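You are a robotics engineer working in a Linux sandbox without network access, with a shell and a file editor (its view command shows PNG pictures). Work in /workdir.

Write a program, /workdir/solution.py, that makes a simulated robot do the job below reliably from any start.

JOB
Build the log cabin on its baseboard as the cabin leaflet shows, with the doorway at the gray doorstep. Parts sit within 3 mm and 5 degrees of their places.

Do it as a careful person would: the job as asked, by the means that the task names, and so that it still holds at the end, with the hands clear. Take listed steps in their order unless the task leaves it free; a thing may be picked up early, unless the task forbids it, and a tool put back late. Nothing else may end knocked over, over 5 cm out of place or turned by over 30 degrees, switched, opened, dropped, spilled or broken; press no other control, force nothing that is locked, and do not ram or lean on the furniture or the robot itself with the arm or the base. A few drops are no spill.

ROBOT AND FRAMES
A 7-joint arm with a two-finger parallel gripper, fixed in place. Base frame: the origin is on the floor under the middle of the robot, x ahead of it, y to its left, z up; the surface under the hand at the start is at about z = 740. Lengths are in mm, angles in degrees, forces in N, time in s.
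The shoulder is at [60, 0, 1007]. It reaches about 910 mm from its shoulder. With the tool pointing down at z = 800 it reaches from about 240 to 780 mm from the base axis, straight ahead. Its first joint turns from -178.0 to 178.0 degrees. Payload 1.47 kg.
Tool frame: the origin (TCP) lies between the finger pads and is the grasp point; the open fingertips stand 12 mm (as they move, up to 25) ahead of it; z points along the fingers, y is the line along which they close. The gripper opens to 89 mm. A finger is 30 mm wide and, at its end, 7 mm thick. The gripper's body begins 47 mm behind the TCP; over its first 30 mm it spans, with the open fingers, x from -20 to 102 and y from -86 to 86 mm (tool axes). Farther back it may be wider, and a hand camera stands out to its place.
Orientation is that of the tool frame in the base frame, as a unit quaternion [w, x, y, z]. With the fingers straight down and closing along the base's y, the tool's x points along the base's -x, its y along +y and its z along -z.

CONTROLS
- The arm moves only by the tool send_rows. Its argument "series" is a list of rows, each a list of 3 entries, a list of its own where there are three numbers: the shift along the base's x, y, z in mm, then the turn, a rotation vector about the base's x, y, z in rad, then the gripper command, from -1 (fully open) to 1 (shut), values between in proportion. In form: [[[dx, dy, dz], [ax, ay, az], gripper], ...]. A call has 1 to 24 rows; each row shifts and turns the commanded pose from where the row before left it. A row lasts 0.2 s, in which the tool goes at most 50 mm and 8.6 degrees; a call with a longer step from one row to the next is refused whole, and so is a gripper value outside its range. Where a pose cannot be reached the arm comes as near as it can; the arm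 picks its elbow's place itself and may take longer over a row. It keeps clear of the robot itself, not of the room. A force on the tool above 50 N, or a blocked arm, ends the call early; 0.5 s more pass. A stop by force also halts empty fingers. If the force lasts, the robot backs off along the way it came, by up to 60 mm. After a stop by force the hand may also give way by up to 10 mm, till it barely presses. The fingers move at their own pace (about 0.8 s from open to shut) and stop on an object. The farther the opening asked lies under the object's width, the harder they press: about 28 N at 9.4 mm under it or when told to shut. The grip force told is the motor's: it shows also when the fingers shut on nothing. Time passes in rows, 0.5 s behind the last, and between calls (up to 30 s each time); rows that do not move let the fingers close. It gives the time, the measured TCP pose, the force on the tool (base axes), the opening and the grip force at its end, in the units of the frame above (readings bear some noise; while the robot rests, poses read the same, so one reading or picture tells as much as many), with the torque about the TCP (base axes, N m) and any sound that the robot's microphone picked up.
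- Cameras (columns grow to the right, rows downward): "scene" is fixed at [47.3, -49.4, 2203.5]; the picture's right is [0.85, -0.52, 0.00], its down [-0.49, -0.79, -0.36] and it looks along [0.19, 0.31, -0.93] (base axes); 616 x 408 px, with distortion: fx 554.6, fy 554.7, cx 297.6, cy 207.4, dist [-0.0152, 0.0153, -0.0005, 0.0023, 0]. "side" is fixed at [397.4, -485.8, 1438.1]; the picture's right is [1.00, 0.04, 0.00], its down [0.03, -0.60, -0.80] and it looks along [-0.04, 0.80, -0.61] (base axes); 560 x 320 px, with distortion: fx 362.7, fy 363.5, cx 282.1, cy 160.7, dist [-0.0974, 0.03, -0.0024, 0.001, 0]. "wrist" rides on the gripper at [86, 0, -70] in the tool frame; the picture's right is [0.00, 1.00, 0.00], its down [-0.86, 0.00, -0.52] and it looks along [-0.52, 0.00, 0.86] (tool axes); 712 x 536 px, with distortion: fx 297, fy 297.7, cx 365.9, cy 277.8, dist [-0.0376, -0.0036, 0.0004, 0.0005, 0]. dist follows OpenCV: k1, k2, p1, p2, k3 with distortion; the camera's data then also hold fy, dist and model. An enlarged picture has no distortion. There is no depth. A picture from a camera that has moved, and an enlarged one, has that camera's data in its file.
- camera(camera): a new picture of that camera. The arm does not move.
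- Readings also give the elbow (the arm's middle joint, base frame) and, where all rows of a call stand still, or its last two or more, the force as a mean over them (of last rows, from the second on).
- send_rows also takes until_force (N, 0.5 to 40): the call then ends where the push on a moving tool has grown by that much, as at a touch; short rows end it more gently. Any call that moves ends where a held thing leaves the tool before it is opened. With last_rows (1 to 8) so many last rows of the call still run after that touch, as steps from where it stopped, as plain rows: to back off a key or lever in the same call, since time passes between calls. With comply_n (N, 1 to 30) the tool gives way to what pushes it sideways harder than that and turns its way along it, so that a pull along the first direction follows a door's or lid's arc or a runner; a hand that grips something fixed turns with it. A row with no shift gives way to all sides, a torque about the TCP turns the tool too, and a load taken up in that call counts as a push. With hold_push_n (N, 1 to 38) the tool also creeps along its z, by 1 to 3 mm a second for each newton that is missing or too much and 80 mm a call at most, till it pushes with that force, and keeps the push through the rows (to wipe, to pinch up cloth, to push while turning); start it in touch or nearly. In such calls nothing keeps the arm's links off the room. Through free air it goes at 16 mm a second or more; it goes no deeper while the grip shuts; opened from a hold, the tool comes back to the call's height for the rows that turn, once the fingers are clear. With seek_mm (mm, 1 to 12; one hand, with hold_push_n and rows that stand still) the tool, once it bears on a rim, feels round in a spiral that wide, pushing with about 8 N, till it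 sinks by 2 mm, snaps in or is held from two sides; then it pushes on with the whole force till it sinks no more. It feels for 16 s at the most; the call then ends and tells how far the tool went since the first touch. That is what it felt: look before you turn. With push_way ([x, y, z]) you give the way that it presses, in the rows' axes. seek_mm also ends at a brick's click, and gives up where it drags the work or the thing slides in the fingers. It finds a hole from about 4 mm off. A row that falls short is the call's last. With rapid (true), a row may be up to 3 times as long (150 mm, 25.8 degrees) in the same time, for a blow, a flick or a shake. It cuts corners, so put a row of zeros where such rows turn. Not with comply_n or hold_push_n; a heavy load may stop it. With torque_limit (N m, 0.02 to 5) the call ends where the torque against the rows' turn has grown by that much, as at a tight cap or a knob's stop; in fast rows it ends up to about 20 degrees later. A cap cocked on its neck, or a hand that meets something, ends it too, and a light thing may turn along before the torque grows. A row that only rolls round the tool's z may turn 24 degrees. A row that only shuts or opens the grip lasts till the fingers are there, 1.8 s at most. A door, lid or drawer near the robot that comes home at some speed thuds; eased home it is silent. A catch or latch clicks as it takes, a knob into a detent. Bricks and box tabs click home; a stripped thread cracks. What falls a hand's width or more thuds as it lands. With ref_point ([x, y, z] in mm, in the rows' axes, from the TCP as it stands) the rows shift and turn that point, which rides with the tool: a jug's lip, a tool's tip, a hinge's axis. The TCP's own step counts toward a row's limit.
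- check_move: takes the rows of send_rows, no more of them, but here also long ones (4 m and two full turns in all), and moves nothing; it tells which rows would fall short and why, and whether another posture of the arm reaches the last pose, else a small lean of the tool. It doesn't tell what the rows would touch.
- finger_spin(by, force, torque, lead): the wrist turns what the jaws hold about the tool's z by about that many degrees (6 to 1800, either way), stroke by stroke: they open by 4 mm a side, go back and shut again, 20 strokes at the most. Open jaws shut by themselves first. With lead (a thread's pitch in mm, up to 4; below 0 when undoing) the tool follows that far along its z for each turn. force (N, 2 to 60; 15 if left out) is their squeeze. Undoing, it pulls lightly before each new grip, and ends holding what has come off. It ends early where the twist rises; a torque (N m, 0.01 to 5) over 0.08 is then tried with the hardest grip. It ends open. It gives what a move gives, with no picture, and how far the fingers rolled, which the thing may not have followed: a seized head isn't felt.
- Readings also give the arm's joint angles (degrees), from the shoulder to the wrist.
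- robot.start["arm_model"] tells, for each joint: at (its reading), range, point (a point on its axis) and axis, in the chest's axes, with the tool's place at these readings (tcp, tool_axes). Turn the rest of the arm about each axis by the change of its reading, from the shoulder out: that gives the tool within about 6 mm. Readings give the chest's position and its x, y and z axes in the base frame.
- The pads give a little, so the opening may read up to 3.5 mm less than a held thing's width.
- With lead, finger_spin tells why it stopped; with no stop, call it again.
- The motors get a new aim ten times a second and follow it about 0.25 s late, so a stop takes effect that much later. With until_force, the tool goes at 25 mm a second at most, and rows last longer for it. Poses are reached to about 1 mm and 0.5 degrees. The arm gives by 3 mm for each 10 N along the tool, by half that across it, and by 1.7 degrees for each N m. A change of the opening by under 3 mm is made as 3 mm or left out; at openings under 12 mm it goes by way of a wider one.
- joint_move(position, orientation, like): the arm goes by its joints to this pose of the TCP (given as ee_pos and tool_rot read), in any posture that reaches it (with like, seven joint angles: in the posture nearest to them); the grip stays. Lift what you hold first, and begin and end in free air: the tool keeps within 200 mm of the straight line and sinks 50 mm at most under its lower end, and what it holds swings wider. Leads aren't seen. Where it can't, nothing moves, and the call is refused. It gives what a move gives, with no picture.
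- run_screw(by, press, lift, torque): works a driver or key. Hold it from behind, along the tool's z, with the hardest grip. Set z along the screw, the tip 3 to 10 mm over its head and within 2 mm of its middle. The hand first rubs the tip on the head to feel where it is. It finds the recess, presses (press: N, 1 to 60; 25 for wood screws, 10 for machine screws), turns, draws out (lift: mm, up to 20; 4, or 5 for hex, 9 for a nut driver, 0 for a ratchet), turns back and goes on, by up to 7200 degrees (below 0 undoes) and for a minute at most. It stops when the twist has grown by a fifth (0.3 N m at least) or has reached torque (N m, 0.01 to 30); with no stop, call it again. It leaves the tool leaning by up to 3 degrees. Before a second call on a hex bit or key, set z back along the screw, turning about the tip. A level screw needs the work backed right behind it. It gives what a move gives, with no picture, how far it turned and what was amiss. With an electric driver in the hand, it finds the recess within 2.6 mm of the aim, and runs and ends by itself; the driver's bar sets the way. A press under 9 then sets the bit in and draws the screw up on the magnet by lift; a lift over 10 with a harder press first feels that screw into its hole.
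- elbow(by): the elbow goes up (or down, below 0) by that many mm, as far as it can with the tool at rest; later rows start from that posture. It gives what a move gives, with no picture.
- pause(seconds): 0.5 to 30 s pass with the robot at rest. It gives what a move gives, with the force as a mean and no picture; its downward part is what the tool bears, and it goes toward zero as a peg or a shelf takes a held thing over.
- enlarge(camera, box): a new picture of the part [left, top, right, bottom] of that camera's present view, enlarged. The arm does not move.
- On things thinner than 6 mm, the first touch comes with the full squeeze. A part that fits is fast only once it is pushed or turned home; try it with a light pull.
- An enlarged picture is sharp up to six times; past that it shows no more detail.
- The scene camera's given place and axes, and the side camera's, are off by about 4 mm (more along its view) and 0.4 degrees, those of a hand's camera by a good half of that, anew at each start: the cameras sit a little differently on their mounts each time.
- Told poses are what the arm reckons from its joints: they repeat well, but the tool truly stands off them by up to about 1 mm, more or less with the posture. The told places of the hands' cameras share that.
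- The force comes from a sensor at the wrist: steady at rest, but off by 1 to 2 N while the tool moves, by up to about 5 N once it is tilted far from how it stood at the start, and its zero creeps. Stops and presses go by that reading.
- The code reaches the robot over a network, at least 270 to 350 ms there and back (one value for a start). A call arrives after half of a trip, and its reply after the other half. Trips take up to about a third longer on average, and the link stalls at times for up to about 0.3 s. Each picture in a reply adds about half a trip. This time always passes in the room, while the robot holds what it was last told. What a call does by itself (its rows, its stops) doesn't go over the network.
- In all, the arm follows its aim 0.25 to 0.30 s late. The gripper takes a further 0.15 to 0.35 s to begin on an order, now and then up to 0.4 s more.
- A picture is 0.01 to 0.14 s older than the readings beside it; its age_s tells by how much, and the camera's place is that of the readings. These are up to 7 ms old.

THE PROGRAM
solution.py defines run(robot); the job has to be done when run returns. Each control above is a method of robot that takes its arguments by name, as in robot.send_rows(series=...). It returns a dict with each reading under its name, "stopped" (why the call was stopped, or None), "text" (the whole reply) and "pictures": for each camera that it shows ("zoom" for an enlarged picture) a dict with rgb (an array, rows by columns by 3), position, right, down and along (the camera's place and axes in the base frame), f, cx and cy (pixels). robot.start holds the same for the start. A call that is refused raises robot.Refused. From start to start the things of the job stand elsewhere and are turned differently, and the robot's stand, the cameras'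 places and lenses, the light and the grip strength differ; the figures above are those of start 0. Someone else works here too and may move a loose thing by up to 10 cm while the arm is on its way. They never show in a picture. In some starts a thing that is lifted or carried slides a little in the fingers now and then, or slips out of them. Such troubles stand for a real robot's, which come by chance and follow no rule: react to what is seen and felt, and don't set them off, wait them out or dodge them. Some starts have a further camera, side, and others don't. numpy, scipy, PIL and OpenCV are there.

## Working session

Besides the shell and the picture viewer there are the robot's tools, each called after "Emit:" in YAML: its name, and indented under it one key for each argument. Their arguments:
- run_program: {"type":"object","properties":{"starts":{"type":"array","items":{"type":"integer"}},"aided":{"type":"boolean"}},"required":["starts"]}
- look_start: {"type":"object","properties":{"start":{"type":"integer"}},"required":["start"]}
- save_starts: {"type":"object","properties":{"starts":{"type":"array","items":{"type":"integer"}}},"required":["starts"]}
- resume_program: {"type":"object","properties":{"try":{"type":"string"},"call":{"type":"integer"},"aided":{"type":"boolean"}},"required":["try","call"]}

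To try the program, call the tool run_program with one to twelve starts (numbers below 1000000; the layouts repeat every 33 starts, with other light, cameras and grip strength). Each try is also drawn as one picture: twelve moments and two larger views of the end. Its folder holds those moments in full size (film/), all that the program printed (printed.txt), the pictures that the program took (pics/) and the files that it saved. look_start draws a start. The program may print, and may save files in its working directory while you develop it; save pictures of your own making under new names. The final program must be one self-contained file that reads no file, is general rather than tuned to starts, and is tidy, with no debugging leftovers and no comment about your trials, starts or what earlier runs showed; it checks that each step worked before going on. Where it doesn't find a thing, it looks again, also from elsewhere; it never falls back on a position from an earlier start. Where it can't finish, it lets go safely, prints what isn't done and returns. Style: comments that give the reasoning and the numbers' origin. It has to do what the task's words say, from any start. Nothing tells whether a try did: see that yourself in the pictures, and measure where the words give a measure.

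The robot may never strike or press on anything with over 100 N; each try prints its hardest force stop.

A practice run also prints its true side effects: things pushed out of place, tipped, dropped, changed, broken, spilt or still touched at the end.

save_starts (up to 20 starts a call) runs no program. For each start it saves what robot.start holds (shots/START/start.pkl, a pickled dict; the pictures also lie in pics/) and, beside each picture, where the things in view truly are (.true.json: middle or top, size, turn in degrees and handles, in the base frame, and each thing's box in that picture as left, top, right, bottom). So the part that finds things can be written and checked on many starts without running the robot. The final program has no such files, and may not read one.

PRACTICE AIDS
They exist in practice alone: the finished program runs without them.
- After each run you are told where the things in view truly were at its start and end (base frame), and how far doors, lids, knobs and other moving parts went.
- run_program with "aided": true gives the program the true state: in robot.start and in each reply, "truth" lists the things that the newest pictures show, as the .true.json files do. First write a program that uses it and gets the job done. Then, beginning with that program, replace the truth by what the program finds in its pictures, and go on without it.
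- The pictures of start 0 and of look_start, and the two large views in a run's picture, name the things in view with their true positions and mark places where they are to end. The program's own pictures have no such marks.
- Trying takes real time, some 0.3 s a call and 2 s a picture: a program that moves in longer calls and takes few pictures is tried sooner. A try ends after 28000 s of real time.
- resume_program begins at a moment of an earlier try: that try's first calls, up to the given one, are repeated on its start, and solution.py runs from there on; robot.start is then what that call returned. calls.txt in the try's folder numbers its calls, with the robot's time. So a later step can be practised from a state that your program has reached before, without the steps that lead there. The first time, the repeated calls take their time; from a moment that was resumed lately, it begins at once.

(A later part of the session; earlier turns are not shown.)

```bash
cd /workdir && cat dev/70_build.py
```

```text
# ---------------------------------------------------------------- handling the parts

def surroundings(body, spare):
    low, high = body.shape.low - spare, body.shape.high + spare
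    return carry(body.T, box(low[0], high[0], low[1], high[1], low[2], high[2]))


class Handler(Scout):
    """Picks parts up, sets them down and pushes them."""

    def pick(self, grip):
        body, arm = grip.body, self.arm
        arm.grip(grip.opening)
        self.travel(grip.T @ shift(z=-HOVER))
        # A last look, as someone may have moved the part while the arm was on its way.
        seen = body.T
        fit_along(body, [self.shot(surroundings(body, 30))], SLIDING,
                  self.world.cabin + self.world.loose, shift(*body.middle))
        if body.match < 0.25 or abs(body.points - carry(seen, body.shape.points)).max() > 5:
            body.T = seen
            raise Trouble(f"the {body.name} isn't where it was seen")
        T = body.T @ inv(seen) @ grip.T
        self.world.misses.append(T)                # till the part is seen to come along
        self.go(T @ shift(z=-28))
        self.go(T, step=4.0, until_force=5)
        arm.grip(0.0)
        # The pads give, so that the opening reads up to 3.5 mm less than the width.
        if not grip.width - 4.5 < arm.opening < grip.opening - 3.5:
            raise Trouble(f"the fingers shut to {arm.opening:.0f} mm on the {body.name}")
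        self.world.loose.remove(body)
        self.held, self.hold, self.width, body.aloft = body, grip.hold, arm.opening, True
        # The part may be caught under another, so the first of the way is felt.
        self.go(T @ shift(z=-8), step=4.0, until_force=8)
        self.go(T @ shift(z=-HOVER), step=15.0)
        self.check_hold()
        self.world.misses.pop()

    def check_hold(self):
        if self.arm.opening < self.width - 4:
            raise Trouble(f"the {self.held.name} slipped out")

    def let_go(self, spare=8.0):
        """Opens the fingers a little. The part counts as loose where the hand had it."""
        body, self.held = self.held, None
        body.T, body.aloft = self.arm.pose @ self.hold, False
        self.world.loose.append(body)
        self.arm.grip(min(FULL_OPEN, self.width + spare + 1))
        return body

    def withdraw(self):
        T = self.arm.aim
        self.go(T @ shift(z=-8), step=8.0)
        self.go(T @ shift(z=-HOVER))

    def put(self, poses):
        """Sets the held part down in the first of the poses that suits the hand, and gives that."""
        for pose in poses:
            T = pose @ inv(self.hold)
            way = [shift(z=3) @ T @ shift(z=-back) for back in (0, 20, HOVER)]
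            hand = hand_points(round(self.width + 11))
            if all(strain(P) < 0.8 and self.world.clearance(carry(P, hand), (), 2) > 1.3 for P in way):
                break
        else:
            raise Trouble(f"there is no room to set the {self.held.name} down")
        self.travel(shift(z=30) @ T)
        self.check_hold()
        # A part that has slid in the fingers may land early.
        if not self.arm.move(shift(z=8) @ T, step=4.0, until_force=4):
            self.arm.move(shift(z=-6) @ T, step=1.5, until_force=4)
        self.check_hold()
        self.let_go(10.0)
        self.arm.settle()
        self.withdraw()
        return pose

    def shove(self, start, end):
        """Pushes with the shut fingers from one tool pose to another."""
        self.arm.grip(0.0)
        self.travel(start @ shift(z=-HOVER))
        self.go(start @ shift(z=-25))
        self.go(start, step=4.0, until_force=5)
        self.arm.move(end, step=3.0, until_force=6)
        self.go(shift(*8 * unit((start - end)[:3, 3])) @ self.arm.aim, step=4.0)
        self.withdraw()

    def free_hand(self):
        """Backs off after a step has failed, and sets down what the hand still holds."""
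        arm = self.arm
        arm.settle()
        if self.held and arm.opening < self.width - 4:
            self.held = None
        if not self.held and arm.asked == 0 and arm.opening > 4:
            arm.grip(min(FULL_OPEN, arm.opening + 9))
        if self.room(arm.pose, enough=20.0) < 20:
            arm.move(arm.aim @ shift(z=-40), step=5.0, until_force=15)
        if self.held:
            self.put(free_spots(self.world, self.held))


# ---------------------------------------------------------------- building

def share_of_tolerance(off):
    """A misfit as a share of the 3 mm and 5 degrees that the job allows."""
    return max(np.linalg.norm(off[:3]) / 3.0, np.linalg.norm(off[3:]) / 5.0)


class Builder(Handler):
    """Sets the parts into the cabin, one seat after the other."""

    def find_cabin(self, views, trust=1.0):
        """Measures where the cabin stands. Its height is known by touch."""
        world, before = self.world, self.world.base.T
        fit(world.cabin, views, [3, 3, 0.01, 0.01, 0.01, 0.7],
            world.loose + [self.held] * bool(self.held), (4, 2, 1.2))
        seen = world.base.T
        if world.base.match < 0.25:
            trust = 0.0
        elif np.linalg.norm((seen - before)[:3, 3]) > 2.5:
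            trust = 1.0                            # that is no error of measurement
        for body in world.cabin:
            body.T = blend(before, seen, trust) @ inv(seen) @ body.T
        if not trust:
            raise Trouble("the baseboard isn't where it was seen")

    def line_up(self, pose):
        """Measures the held part and the cabin in one picture; gives the tool's pose for seating.

        For that a part is held beside its wall, and a slat past the roof's end, so that it
        stands out against other colours.
        """
        world, body = self.world, self.held
        place = world.base.T @ pose
        T = place @ inv(self.hold)
        axis, gap, away = (0, 32, T[:3, 0]) if body.kind == "slat" else (
            1, 38, (place - world.base.T)[:3, 3])
        aside = gap * unit(place[:3, axis] * [1, 1, 0]) * np.sign(place[:3, axis] @ away)
        self.travel(eased(shift(*aside + 70 * UP) @ T))
        self.check_hold()
        view = self.shot(carry(self.arm.aim, box(-20, 130, -85, 85, 80, 80)))
        self.check_hold()
        body.T = view.tool @ self.hold
        # This one slanting view puts the cabin some 0.5 mm too far off, so it counts by half.
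        self.find_cabin([view], 0.5)
        # The pads leave the part free only to slide and swivel between them.
        give, pads = 0.3 if body.kind == "slat" else 1.0, view.tool @ shift(z=15)
        before = body.T
        fit_along(body, [view], [5, 0.5, give, 0.2, 1.5 * give, 0.3], world.cabin, pads)
        self.hold = inv(view.tool) @ body.T
        # One picture can't well tell a large slide from a swivel. A new grip settles that.
        if body.match < 0.3 or abs(twist(inv(pads) @ body.T @ inv(before) @ pads)).max() > 3:
            raise Trouble(f"the {body.name} has slid in the fingers")
        return world.base.T @ pose @ inv(self.hold)

    def set_in(self, seat, pose):
        """Lowers the held part into its seat, and lets go once it has sunk all the way."""
        # The notches have 0.7 mm of play. Later tries aim by that much to either side.
        for aside in (0, 0, 0.7, -0.7):
            T = self.line_up(pose)
            along, _, up = (self.world.base.T @ pose)[:3, :3].T
            T, up = shift(*aside * along) @ T, up * np.sign(up[2])
            self.go(shift(*26 * up) @ T, shift(*13 * up) @ T, step=25.0)
            # A slat isn't pressed down, which would twist it out of the fingers.
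            depth = 0 if seat.kind == "slat" else 4
            touched = self.arm.move(shift(*-depth * up) @ T, step=1.2, until_force=4)
            self.check_hold()
            # A log whose notch has missed stays 4.9 mm high.
            if (self.arm.pose - T)[:3, 3] @ up < 2.6 and (touched or not depth):
                body = self.let_go()
                self.withdraw()
                return body
            self.go(shift(*26 * up) @ T, step=10.0)
        raise Trouble(f"the {seat.name} doesn't go in")

    def misfit(self, body, seat):
        """Looks at a part in the cabin; gives how far it is off its seat, along its own axes."""
        world = self.world
        views = self.look_across(body)
        self.find_cabin(views)
        place = min((world.base.T @ seat.T @ twin for twin in TWINS[seat.kind]),
                    key=lambda T: np.linalg.norm(T - body.T))
        body.T, slack = place, [3, 3, 3, 0.3, 2, 2]
        if seat.kind == "slat":
            fit_along(body, views, slack, world.cabin, None)
        else:
            fit([body], views, slack, world.cabin, (5, 2.5, 1.2))
        if body.match < 0.4:
            world.loose.remove(body)
            raise Trouble(f"the {seat.name} isn't to be seen in its seat")
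        return twist(inv(place) @ body.T)

    def accept(self, body, seat):
        """Counts the part as built in if it is seen in its seat. A slat is pushed along to it."""
        world = self.world
        off = self.misfit(body, seat)
        for _ in range(3):
            if seat.kind == "slat" and abs(off[0]) > 1.5 and share_of_tolerance(off) > 0.65 \
                    and share_of_tolerance(off * [0, 1, 1, 1, 1, 1]) < 1:
                self.shove(*nudging(world.base.T @ seat.T, body))
                off = self.misfit(body, seat)
        # The measurement is good to about 0.5 mm, a sixth of the tolerance.
        if share_of_tolerance(off) > 0.83:
            return False
        world.loose.remove(body)
        world.placed.append(body)
        if seat.kind != "slat":
            body.T = world.base.T @ seat.T
        return True

    def prepare(self, body):
        """Does the next thing that is needed before a part can be taken for its seat."""
        world = self.world
        grip = any_grip(world, body)
        way = None if grip else shoving(world, body)
        if not (grip or way) and world.on_base(body) and world.placed:
            # It has fallen where the walls shut it in, so the newest part comes off again.
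            world.loose.append(world.placed.pop())
            return self.prepare(world.loose[-1])
        if way:
            self.shove(*way)
        elif not grip:
            raise Trouble(f"the {body.name} can't be gripped")
        elif body.upright:
            self.pick(grip)
            self.put(free_spots(world, body))
        else:
            self.pick(grip)
            pose = self.put(ledge_spots(world, body))
            if body.kind == "gable":
                self.shove(*righting(pose))

    def advance(self):
        """Fills the next seat, or does one thing that is needed first."""
        world = self.world
        seat = SEATS[len(world.placed)]
        # Whatever lies loose on the baseboard or on other parts is in the way, and goes first.
        strays = [body for body in world.loose if world.on_base(body)]
        parts = strays or [body for body in world.loose if body.kind == seat.kind]
        if not parts:
            raise Trouble(f"no {NAMES[seat.kind]} is to be seen")
        body = self.examine(min(parts, key=lambda part: (
            not world.raised(part), not part.upright, radius(part.middle))))
        if body.kind != seat.kind or len(strays) > 1:
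            return self.prepare(body)
        if strays and is_near(world, body, seat) and self.accept(body, seat):
            return None
        for grip in grips(body, for_seating=True) if body.upright else ():
            pose = seating(world, seat, grip) if is_free(world, grip) else None
            if pose is not None:
                self.pick(grip)
                return self.accept(self.set_in(seat, pose), seat)
        return self.prepare(body)

    def build(self):
        """Works through the seats. After a trouble the hand is freed and the map made good."""
        rounds, troubles = collections.Counter(), collections.Counter()
        shaken = False
        while self.step < len(SEATS):
            step = self.step
            rounds[step] += 1
            if rounds[step] > 30 or troubles[step] > 9:
                raise Trouble(f"the {SEATS[step].name} couldn't be set in")
            try:
                if self.world is None:
                    self.map_table()
                elif shaken:
                    self.free_hand()
                    if self.world.missing or self.world.surplus or troubles[step] % 3 == 0:
                        self.take_stock()
                shaken = False
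                self.advance()
            except (Trouble, self.robot.Refused) as trouble:
                print(f"at the {SEATS[step].name}: {trouble}")
                troubles[step] += 1
                shaken = True

    @property
    def step(self):
        return len(self.world.placed) if self.world else 0


def run(robot):
    builder = Builder(robot)
    try:
        builder.build()
    except Trouble as trouble:
        print(f"Not finished: {trouble}.")
```

```bash
cd /workdir && cat dev/60_plan.py
```

```text
# ---------------------------------------------------------------- grips and ways

HOVER = 50.0                       # the hand comes to a part, and leaves it, straight over this way


class Grip:
    """A way to take a part across its section: the tool's pose and the opening to come with."""

    def __init__(self, body, T, hold, width, opening):
        self.body, self.T, self.width, self.opening = body, T, width, opening
        self.hold = hold           # the part's pose in the tool frame


def grips(body, for_seating):
    """The reachable grips on a part, best first.

    For seating, the pads lie flat on the part, and its end (a doorway log's notched one) lies
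    45 to 97 mm ahead, where the camera measures it well.
    """
    half = body.size[0] / 2
    best = {"door": -13.0}.get(body.kind, max(0.0, half - 88))
    stations = [best + s * gap for gap in (0, 5, 10, 18, 30, 45, 62, 80) for s in (-1, 1)][1:]
    rises = {"slat": (1.5, 2.5), "gable": (13.0, 22.0)}.get(body.kind, (2.5, 6.0, 10.5))
    if not body.upright:
        rises = (2.5, 6.0)
        if body.kind == "gable":                               # foot to apex, or foot to lip
            rises, stations = (2.5, 6.0, 10.5), (0, -7, 7, -half - 1, half + 1)
    pitches = (0, -10, 10, -20, 20) if for_seating else (0, -15, 15, -30, 30, -45, 45)
    rolls = (0,) if for_seating else (0, -10, 10, -20, 20)
    # A doorway log is short enough to be taken by its ends too.
    flips = (0, 180, 90, 270) if body.kind == "door" and not for_seating else (0, 180)
    options = itertools.product(flips, stations, rises, pitches, rolls, (12.0, 6.0))

    def cost(option):
        flip, along, rise, pitch, roll, spare = option
        return (abs(along - best) / 20 + rises.index(rise) + abs(pitch) / 15 + abs(roll) / 5
                + 1.5 * (spare < 12) + wrists[flip] / 200 + flip % 180 / 20)

    frames = {flip: body.resting @ turn(z=flip) for flip in flips}
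    wrists = {flip: abs(wrap(heading((body.T @ F)[:3, 0]) - bearing(body.middle)))
              for flip, F in frames.items()}
    sections = {}
    for flip, along, rise, pitch, roll, spare in sorted(options, key=cost):
        if abs(along) > (13 if flip % 180 else half + 1) or for_seating and (
                not 45 <= half - along <= 97 or body.kind == "door" and flip):
            continue
        if (flip, along) not in sections:
            points = carry(inv(frames[flip]), body.shape.at)
            across = points[abs(points[:, 0] - along) < 15, 1]
            sections[flip, along] = across.min(), across.max(), points[:, 2].min()
        low, high, under = sections[flip, along]
        # `rise` is the height of the fingertips' lowest corner over the part's underside.
        height = under + rise + 15 * abs(math.sin(math.radians(pitch))) \
            + (high - low) / 2 * abs(math.sin(math.radians(roll)))
        tips = frames[flip] @ shift(along, (low + high) / 2, height)
        hand = turn(y=pitch) @ turn(x=180) @ shift(z=-tip_ahead(high - low))
        T = body.T @ tips @ turn(x=roll) @ hand
        # Each pad has to reach 3 mm down a side of the part.
        x, y, z = carry(inv(T) @ body.T, body.shape.at).T
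        pinched = y[(abs(x) < 14) & (z < tip_ahead(high - low) - 3)]
        if (min(pinched.max(initial=0), -pinched.min(initial=0)) > (high - low) / 2 - 2
                and max(strain(T), strain(T @ shift(z=-HOVER))) < 0.95):
            # Rolled pads may or may not turn the part with them, so half of the roll is assumed.
            yield Grip(body, T, inv(tips @ turn(x=roll / 2) @ hand), high - low,
                       min(FULL_OPEN, high - low + spare + 0.4 * abs(roll)))


def is_free(world, grip):
    """Do the hand, on its way in and as it shuts, and the part, on its way out, stay clear?"""
    body = grip.body
    if any(abs(twist(inv(miss) @ grip.T)).max() < 8 for miss in world.misses):
        return False
    way = [grip.T @ shift(z=-back) for back in (0, 12, 28, HOVER)]
    return (all(world.clearance(carry(T, hand_points(round(grip.opening))), (), 2) >= 1.3 for T in way)
            and world.clearance(carry(grip.T, hand_points(round(grip.width))), [body], 2) >= 1.3
            and all(world.clearance(carry(T @ inv(grip.T) @ body.T, body.shape.at[::4]), [body], 2) > 0
                    for T in way[1:]))


def any_grip(world, body):
    return next((grip for grip in grips(body, for_seating=False) if is_free(world, grip)), None)


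def is_near(world, body, seat):
    """Does the part lie in its seat, or a slat at least in line with it?"""
    offs = [twist(inv(world.base.T @ seat.T @ twin) @ body.T) for twin in TWINS[seat.kind]]
    return any((abs(off) < [30 if seat.kind == "slat" else 4, 4, 4, 10, 5, 5]).all() for off in offs)


def seating(world, seat, grip):
    """The pose, in the baseboard's frame, in which a part so gripped can be let go; or None."""
    hand = hand_points(round(grip.width + 8))
    for entry in seat.entries:
        poses = [entry @ twin for twin in TWINS[seat.kind]]
        tools = [(world.base.T @ pose @ inv(grip.hold), pose) for pose in poses]
        for T, pose in sorted(tools, key=lambda pair: strain(pair[0])):
            if T[2, 2] < -0.7 and max(strain(T), strain(shift(z=25) @ T)) < 0.92 and all(
                    world.clearance(carry(T @ shift(z=-back), hand), [grip.body], 2) > 0.4
                    for back in (0, 10, 25)):
                return pose
    return None


def free_spots(world, body):
    """Poses in which the part would lie as it does now, but level, clear of all and easy to reach."""
    under = carry(inv(body.resting), body.shape.points)[:, 2].min()
    spots = carry(world.table, [(u, v, 0) for u in range(-560, 561, 20)
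                                for v in range(60 - int(TABLE[1] / 2), 61, 20)])
    for spot in sorted(spots, key=lambda p: abs(radius(p) - 480) + math.dist(p, body.middle) / 4):
        for swing in (0, 180, 90, -90):
            T = (shift(*spot[:2], world.ground(spot[None])[0] - under)
                 @ turn(z=heading(world.table[:3, 0]) + swing) @ inv(body.resting))
            points = carry(T, body.shape.at[::4])
            if np.ptp(world.ground(points)) == 0 and world.has_room(points, 22.0, body):
                yield T


def ledge_spots(world, body):
    """Poses on the boards' edges from which a lying part rolls off once it is let go.

    Its weight's middle lies 2.5 mm past the edge. The 9 mm drop gives a log a
    quarter turn; a gable, whose foot is to overhang, stays leaning on the edge.
    """
    lying = inv(body.resting)
    low = carry(lying, body.shape.points).min(0)
    weight = carry(lying, [0, 0, GABLE_WEIGHT if body.kind == "gable" else 0])
    spots = []
    for board, yaw, flip in itertools.product(world.boards, (0, 90, 180, 270), (0, 180)):
        pose = turn(z=flip) @ shift(0, -weight[1], -low[2]) @ lying
        if body.kind != "gable" or pose[1, 2] > 0:
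            half = abs(carry(turn(z=yaw), board.shape.high))
            reach = half[0] + 0.6 * low[0]
            spots += [(board.T @ turn(z=yaw) @ shift(along, -half[1] - 2.5, BOARD_H), pose)
                      for along in np.arange(-reach, reach, 15.0)]
    for edge, pose in sorted(spots, key=lambda spot: abs(radius(spot[0][:3, 3]) - 480)):
        points = carry(pose, body.shape.at[::4])
        swept = carry(edge, np.vstack([points, points - [0, 16, 5], points - [0, 32, 5]]))
        if not (world.on_table(carry(edge, [0, -10, 0])) and world.has_room(swept, 12.0, body)):
            continue
        way = righting(edge @ pose) if body.kind == "gable" else ()
        if all(strain(T) < 0.8 and world.clearance(carry(T, hand_points(0)), (), 2) > 1.3 for T in way):
            yield edge @ pose


def righting(T):
    """From where to where the shut fingers push the foot of a gable that was let go on a ledge.

    The gable rises round the ledge and stands once its foot is 17 mm from it. The
    fingers sink as the foot's upper edge does, and lean back to leave it room.
    """
    weight = carry(T, [0, 0, GABLE_WEIGHT]) - (GABLE_W / 2 + BOARD_H) * UP
    edge = shift(*weight) @ turn(z=heading(T[:3, 2]) - 90) @ shift(y=2.5)
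    hand = min((turn(x=15) @ shift(0, -7, tip_ahead(0)) @ upright_hand(yaw) for yaw in (0, 180)),
               key=lambda H: strain(edge @ H))
    return edge @ shift(0, -44, 15) @ hand, edge @ shift(0, -17, 7) @ hand


def nudging(place, body):
    """From where to where the shut fingers' narrow side pushes a slat along the roof to its place."""
    off = body.middle - place[:3, 3]
    way = place[:3, 0] * np.sign(off @ place[:3, 0])
    end = min((shift(*place[:3, 3] + (SLAT_L / 2 + 15) * way + (tip_ahead(0) - 4) * UP)
               @ upright_hand(heading(way) + yaw) for yaw in (0, 180)), key=strain)
    return shift(*(off @ way + 6) * way) @ end, end


def shoving(world, body):
    """From where to where the shut fingers push a hemmed-in part along itself; or None.

    That is as far as it takes for a grip, or else, off the baseboard, as far as the part will go.
    """
    here, longest = body.T, (20, None)

    @functools.lru_cache(None)
    def comes_free(ahead, distance):
        body.T = shift(*distance * level(ahead)) @ here
        grip, body.T = any_grip(world, body), here
        return grip is not None

    for lean, aside, rise, yaw, flip in itertools.product(
            (0, -20, 20), (0, -4, 4), (3.0, 10.5), (90, -90, 0, 180), (0, 180)):
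        ahead = heading(here[:3, 0]) + flip
        points = carry(turn(z=-ahead) @ here, body.shape.at)
        tail = points[points[:, 0] < points[:, 0].min() + 3]
        nose = points[(points[:, 0] > points[:, 0].max() - 10) & (points[:, 2] > points[:, 2].min() + 3)]
        behind = 6 + (7 if yaw % 180 else 15)                  # a gap, and half of the fingers
        start = (turn(z=ahead) @ shift(tail[:, 0].min() - behind, tail[:, 1].mean() + aside,
                                       tail[:, 2].min() + rise)
                 @ turn(x=lean) @ shift(z=tip_ahead(0)) @ upright_hand(yaw))
        if rise > np.ptp(tail[:, 2]) - 3.5 or any(
                world.clearance(carry(start @ shift(z=-back), hand_points(0)), (), 2) < 1
                for back in (0, 20, HOVER)):
            continue
        for distance in range(0, 151, 10):
            way = turn(z=ahead) @ shift(x=distance)
            end = way @ turn(z=-ahead) @ start
            # The part may brush along what it lies against.
            if not (world.on_table(body.middle + distance * level(ahead)) and strain(end) < 0.9
                    and world.clearance(carry(way, nose), [body], 2) > -2.5
                    and world.clearance(carry(end, hand_points(0)), [body], 2) > 0):
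                break
            if distance % 30 == 20 and comes_free(ahead, distance - 10):
                return start, end
            if distance > longest[0] and not world.on_base(body):
                longest = distance, (start, end)
    return longest[1]
```

```bash
cd /workdir && cat dev/40_arm.py dev/50_scout.py
```

```text
# ---------------------------------------------------------------- the arm

SHOULDER = np.array([60.0, 0.0, 1007.0])
FULL_OPEN = 89.0
SHORT = "the arm fell short"


def upright_hand(yaw):
    """The tool's axes with the fingers straight down and the camera toward `yaw`."""
    return turn(z=yaw) @ turn(x=180)


def bearing(point):
    return heading(point - SHOULDER)


def radius(point):
    return float(np.hypot(*(point - SHOULDER)[:2]))


def stance(T, wrist=None):
    """A tool pose as x, y, z, yaw and lean (a level rotation vector), to be blended linearly.

    The yaw is unwrapped as the last joint needs it, whose zero has the camera
    pointing away from the robot. That joint's reading settles the doubtful half turn.
    """
    axis = np.cross(-UP, T[:3, 2])
    lean = unit(axis) * angle_between(-UP, T[:3, 2])
    ahead = bearing(T[:3, 3]) - (0.0 if wrist is None else wrist)
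    yaw = ahead + wrap(heading((turn(*-lean) @ T)[:3, 0]) - ahead)
    return np.r_[T[:3, 3], yaw, lean[:2]]


def posed(s):
    return shift(*s[:3]) @ turn(s[4], s[5]) @ upright_hand(s[3])


def strain(T):
    """How awkward a tool pose is: 0 when easy, 1 at the arm's limits."""
    # The link lengths are those of the arm's model: the wrist lies 247 mm behind the TCP and
    # 76 mm to the robot's side, and the stretched arm takes it 649 mm from the shoulder.
    way = T[:3, 2]
    out = T[:3, 3] - 247.0 * way - SHOULDER
    span = np.linalg.norm(out - 76.0 * unit(out - way * (out @ way)))
    wrist = abs(stance(T)[3] - bearing(T[:3, 3]))
    return max(0.0, (span - 590.0) / 52.0, (250.0 - span) / 110.0,
               (250.0 - radius(T[:3, 3])) / 100.0, (wrist - 110.0) / 55.0)


def shell(x0, x1, y0, y1, z0, z1, step):
    """Points on the faces of a box."""
    lines = [np.linspace(a, b, math.ceil(abs(b - a) / step) + 1)
             for a, b in ((x0, x1), (y0, y1), (z0, z1))]
    points = np.stack(np.meshgrid(*lines), -1).reshape(-1, 3)
    return points[((points == [x0, y0, z0]) | (points == [x1, y1, z1])).any(1)]


@functools.lru_cache(None)
def hand_points(opening):
    """Points on the hand in the tool frame. All but the fingers have 5 mm to spare."""
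    tip, half = tip_ahead(opening), opening / 2
    # A finger is 7 mm thick at its end and 32 mm at its joint, 60 mm farther back.
    fingers = [(x, side * (half + share * (7 + 0.42 * back)), tip - back)
               for x in (-15, -7.5, 0, 7.5, 15) for side in (-1, 1) for share in (0, 0.5, 1)
               for back in (0, 2.5, 5, 8, 12, 16, 21, 28, 36, 44)]
    return np.vstack([fingers,
                      shell(-25, 25, -half - 46, half + 46, -90, tip - 50, 12),     # linkage
                      shell(-43, 43, -62, 62, -150, -77, 16),                       # housing
                      shell(60, 107, -28, 28, -150, -50, 14),                       # camera
                      shell(-67, 55, -55, 55, -310, -95, 28)])                      # wrist


class Arm:
    """Moves the tool along straight, eased legs and keeps the newest readings."""

    def __init__(self, robot):
        self.robot, self.readings = robot, robot.start
        self.asked = FULL_OPEN
        # The pose readings are biased against the told place of the hand's camera.
        # Everything is measured by that camera, so its pictures set the bias.
        self.bias = np.zeros(6)
        # Rows add up on the commanded pose, which the tool misses by some 0.3 mm at random.
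        self.aim = self.pose
        self.agree_with(View(robot.start["pictures"]["wrist"]), 1.0)

    @property
    def pose(self):
        w, x, y, z = self.readings["tool_rot"]
        axes = turn(*self.bias[3:])[:3, :3] @ Rotation.from_quat([x, y, z, w]).as_matrix()
        return frame(axes, self.readings["ee_pos"] + self.bias[:3])

    @property
    def opening(self):
        return self.readings["opening"]

    @property
    def stance(self):
        return stance(self.aim, self.readings["joint angles"][6])

    def agree_with(self, view, share=0.15):
        before = self.pose
        self.bias += share * np.r_[(view.tool - before)[:3, 3], twist(view.tool @ inv(before))[3:]]
        self.aim = self.pose @ inv(before) @ self.aim

    def _rows(self, poses):
        grip = float(np.clip(1 - 2 * self.asked / FULL_OPEN, -1, 1))
        return [[(b[:3, 3] - a[:3, 3]).tolist(),
                 Rotation.from_matrix(b[:3, :3] @ a[:3, :3].T).as_rotvec().tolist(), grip]
                for a, b in zip([self.aim] + poses, poses)]

    def send(self, poses, **options):
        """Goes through the poses, one for each row. Returns why it was stopped, or None."""
        for first in range(0, len(poses), 24):
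            batch = poses[first:first + 24]
            self.readings = self.robot.send_rows(series=self._rows(batch), **options)
            self.aim = batch[-1]
            if self.readings["stopped"] or "out of reach" in self.readings["text"]:
                self.aim = self.pose
                return self.readings["stopped"] or SHORT
        for _ in range(4):
            if np.linalg.norm((self.pose - self.aim)[:3, 3]) < 4:
                return None
            self.readings = self.robot.pause(seconds=0.5)      # the arm lags on fast swings
        self.aim = self.pose
        return SHORT

    def path(self, goals, step=48.0, swing=8.0):
        """Poses for rows of at most `step` mm and `swing` degrees, slower near each goal."""
        poses, a = [], self.stance
        for goal in goals:
            b = stance(goal)
            rows = max(np.linalg.norm((b - a)[:3]) / step,
                       np.linalg.norm((b - a)[3:]) * 1.05 / swing)
            count = math.ceil(rows + 1.2) if rows > 0.3 else 1
            pace = np.minimum(1.0, np.minimum(np.arange(count), np.arange(count)[::-1]) * 0.6 + 0.4)
            poses += [posed(a + (b - a) * share) for share in pace.cumsum() / pace.sum()]
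            a = b
        return poses

    def move(self, *goals, step=48.0, swing=8.0, **options):
        return self.send(self.path(goals, step, swing), **options)

    def settle(self):
        """Waits in free air till the tool is at rest, and learns where rows really lead."""
        for _ in range(5):
            before = self.pose
            self.readings = self.robot.pause(seconds=0.5)
            if np.linalg.norm(twist(inv(before) @ self.pose)) < 0.6:
                break
        self.aim = blend(self.aim, self.pose, 0.2)

    def raise_elbow(self):
        """Rows let the elbow drift aside (joint 3 shows it), till some joint comes to its end."""
        for _ in range(3):
            if abs(self.readings["joint angles"][2]) > 35:
                self.readings = self.robot.elbow(by=200)
                self.aim = blend(self.aim, self.pose, 0.5)

    def grip(self, opening):
        self.asked = opening
        self.send([self.aim])


# ---------------------------------------------------------------- getting about and looking

SIGHT = unit([-0.19, 0.0, 0.98])   # the middle of what the hand's camera sees past the fingers
HIGH = 1040.0                      # with the tool this high, nothing on the table is in the way


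class Trouble(Exception):
    """A step didn't work out. The message says how."""


def aimed(target, distance, yaw, sight):
    """The tool pose from which the hand's camera sees the target along that sight line."""
    T = upright_hand(yaw)
    now = T[:3, :3] @ SIGHT
    T = turn(*unit(np.cross(now, sight)) * angle_between(now, sight)) @ T
    return shift(*target - distance * sight - carry(T, EYE[:3, 3])) @ T


def vantages(target, distance, yaw, sight):
    """Reachable tool poses for seeing the target, from the wished one to ever less alike."""
    changes = itertools.product((0, -30, 30, -60, 60), range(0, 61, 10), range(0, 360, 30),
                                (0, 50, 100, 170, 250))
    for swing, tilt, way, more in sorted(changes, key=lambda c: abs(c[0]) / 3 + c[1] + c[3] / 5):
        line = turn(*tilt * level(way))[:3, :3] @ sight
        if line[2] < -0.55 and (tilt or not way):
            T = aimed(target, distance + more, yaw + swing, line)
            if strain(T) < 0.85:
                yield T


def eased(T):
    """The pose, drawn in toward the robot or out from it as far as the arm's reach asks."""
    way = level(bearing(T[:3, 3]))
    poses = [shift(*gap * way) @ T for gap in sorted(range(-200, 201, 20), key=abs)]
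    return min(poses, key=lambda pose: round(max(0.8, strain(pose)), 2))


class Scout:
    """Moves the hand about the table without touching anything, and keeps the map of it."""

    def __init__(self, robot):
        self.robot, self.arm = robot, Arm(robot)
        self.lens = View(robot.start["pictures"]["wrist"])
        self.mount, self.cast = np.eye(4), np.zeros(2)
        self.world = None
        self.surveys = 0
        self.held, self.hold = None, None      # the part in the hand, and its pose in the tool frame

    def room(self, T, opening=None, skip=(), enough=15.0):
        """How far the hand, with what it holds, stays from everything when the tool is at T."""
        points = hand_points(round(self.arm.opening if opening is None else opening))
        if self.held:
            points = np.vstack([points, carry(self.hold, self.held.shape.at[::4])])
        return self.world.clearance(carry(T, points), skip, enough)

    def way_to(self, goal):
        """The lowest free way to the goal: up, across and down."""
        start = self.arm.aim
        if self.world is None:
            return shift(z=max(0.0, HIGH - start[2, 3])) @ start, goal
        margin = min(self.room(start), self.room(goal)) - 2
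        ease = max(0.97, strain(start), strain(goal)) + 0.02
        middle = posed((self.arm.stance + stance(goal)) / 2)
        ways = [[goal]]
        for height in np.arange(min(start[2, 3], goal[2, 3]), HIGH + 100, 25.0):
            a, b, c = (eased(shift(z=max(0.0, height - T[2, 3])) @ T) for T in (start, middle, goal))
            ways += [[a, c, goal], [a, b, c, goal]]
        for way in ways:
            poses = self.arm.path(way, step=15.0, swing=6.0)
            if all(strain(T) < ease for T in poses) and all(self.room(T) > margin for T in poses):
                return way
        raise Trouble("there is no free way for the hand")

    def travel(self, goal):
        for _ in range(3):
            stop = self.arm.move(*self.way_to(goal))
            if stop not in (None, SHORT):
                break
            self.arm.raise_elbow()
            if not stop:
                return
        raise Trouble(stop)

    def go(self, *goals, **options):
        stop = self.arm.move(*goals, **options)
        if stop:
            raise Trouble(stop)

    def shot(self, points):
        """An enlarged picture of the points and their surroundings from where the hand is."""
        self.arm.settle()
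        self.lens.T = self.arm.pose @ EYE
        pixels = self.lens.project(points)[0]
        # Outside these bounds the picture shows only the hand or is blurred by the lens.
        low = np.clip(pixels.min(0), [60, 0], [560, 280])
        high = np.clip(pixels.max(0), low + 100, [660, 380])
        picture = self.robot.enlarge(camera="wrist", box=[int(c) for c in (*low, *high)])
        view = View(picture["pictures"]["zoom"], self.arm.opening, self.mount, self.cast)
        self.arm.agree_with(view)
        return view

    def look(self, target, span, distance, yaw, sight):
        """A picture of all within `span` of the target, from as near the wished place as may be."""
        for T in vantages(target, distance, yaw, sight):
            if self.room(T, enough=25.0) >= 25.0 if self.world else T[2, 3] >= HIGH:
                self.travel(T)
                return self.shot(target + [span * level(angle) for angle in range(0, 360, 30)])
        raise Trouble("there is no place to look from")

    def look_across(self, body, spare=45.0):
        """Two pictures of a part, 20 degrees to either side of it, which gives its height."""
        across = 0.36 * level(heading(body.T[:3, 0]) + 90)
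        across *= np.sign(across @ (body.middle - self.arm.pose[:3, 3]) + 1e-6)
        length = body.size[0]
        return [self.look(body.middle, length / 2 + spare, 170 + 0.6 * length,
                          bearing(body.middle), unit(side * across - UP)) for side in (1, -1)]

    def find_table(self):
        """Finds the table with the fixed camera; if that fails, the hand's camera looks round."""
        scene = View(self.robot.camera(camera="scene")["pictures"]["scene"])
        scene.cast = colour_cast([scene])
        table, views = find_table([scene]), []
        here = self.arm.pose[:3, 3]
        for swing, tilt in itertools.product((-100, -50, 0, 50, 100), (20, 55)):
            if table is None:
                yaw = bearing(here) + swing
                self.travel(eased(shift(*here[:2], HIGH + 100) @ turn(*tilt * level(yaw - 90))
                                  @ upright_hand(yaw)))
                self.arm.settle()
                views.append(View(self.robot.camera(camera="wrist")["pictures"]["wrist"], FULL_OPEN))
        if views:
            table = find_table(self.balance(views))
        if table is None:
            raise Trouble("the table isn't to be seen")
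        return table

    def balance(self, views):
        self.cast = colour_cast(views)
        for view in views:
            view.cast = self.cast
        return views

    def survey(self, table):
        """Pictures of the table's front part in two rows, which overlap by half.

        Each new survey looks from other places than the last.
        """
        sight = unit(0.2 * min(self.surveys, 1) * level(137.0 * self.surveys) - UP)
        self.surveys += 1
        side = np.sign(carry(inv(table), self.arm.pose[:3, 3])[0] + 1e-6)
        spots = [(side * way * u, depth - TABLE[1] / 2, 10.0)
                 for way, depth in ((1, 110), (-1, 300)) for u in (460, 230, 0, -230, -460)]
        return [self.look(spot, 270.0, 400.0, heading(table[:3, 1]), sight)
                for spot in carry(table, spots)]

    def look_round(self):
        """Pictures of the cabin from above and from four sides."""
        middle = carry(self.world.base.T, [0, 0, 40])
        ahead = heading(self.world.table[:3, 1])
        return [self.look(middle, 170.0, 290.0, ahead, unit(slant * level(ahead + way) - UP))
                for slant, way in ((0.5, 90), (0.5, 0), (0.5, -90), (0.4, 180), (0, 0))]

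    def map_table(self):
        """Makes the map, and calibrates the hand's camera on the baseboard."""
        table = self.find_table()
        views = self.balance(self.survey(table))
        table = next(T for T in (find_table(views), table) if T is not None)
        base = find_base(views, table)
        if base is None:
            raise Trouble("the baseboard isn't to be seen")
        self.world = World(views, table, base)
        self.world.discover(views)
        # Seen from all round, the baseboard tells how the camera sits on the hand,
        # except for how high; a touch between the sills supplies that.
        ahead = heading(table[:3, 1])
        for swing, tilt, way in ((0, 25, 180), (0, 20, 0), (75, 22, 150), (75, 12, -90),
                                 (-75, 12, 90), (-75, 22, 210)):
            sight = -unit(UP + math.tan(math.radians(tilt)) * level(ahead + way))
            views.append(self.look(base.T[:3, 3], 170.0, 270.0, ahead + swing, sight))
        fit([base], views, [4, 4, 4, 0.1, 0.1, 1], self.world.loose)
        base.T[2, 3] = self.feel(base.T)
        self.mount = fit([base], views, [4, 4, 0.2, 0.1, 0.1, 1], self.world.loose, (4, 2, 1.5),
                         mount_slack=[3, 3, 3, 0.4, 0.4, 0.4])
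        self.world = World(views, table, base)
        self.world.discover(views)

    def feel(self, spot):
        """The height at which the shut fingers touch down on a level spot."""
        self.arm.grip(0.0)
        T = min((spot @ shift(z=tip_ahead(0)) @ upright_hand(yaw) for yaw in (0, 180)), key=strain)
        self.travel(shift(z=40) @ T)
        self.go(shift(z=14) @ T)
        touched = self.arm.move(shift(z=-10) @ T, step=2.0, until_force=3.5)
        height = self.arm.pose[2, 3] - tip_ahead(0)
        self.go(shift(z=50) @ T)
        if not touched:
            raise Trouble("the fingers didn't meet the baseboard")
        return height

    def examine(self, body):
        """Looks at a loose part closely and tells anew what lies there."""
        world, views, middle = self.world, self.look_across(body), body.middle
        fallen = world.on_base(body) or world.raised(body)
        world.loose.remove(body)
        if fallen:
            world.refit(body, views)
            if body.match > 0.35 and world.admit(body):
                return body
        for new in world.revise(views, middle):
            if new.kind == body.kind and np.linalg.norm(new.middle - middle) < 25:
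                return new
        raise Trouble(f"the {body.name} isn't where it was seen")

    def take_stock(self):
        """Surveys the table anew, and searches for the parts that are then still missing."""
        world = self.world
        views = self.survey(world.table)
        world.start_afresh(views)
        if not (world.missing or world.surplus):
            return
        views += self.look_round()
        # Of a kind that there are too many of, some may be pieces of the missing part.
        world.loose = [body for body in world.loose if body.kind not in world.surplus
                       or body.match > 0.6 and not world.on_base(body) and not world.raised(body)]
        for kind in list(world.missing.elements()):
            world.search(views, kind)
        world.discover(views)
```

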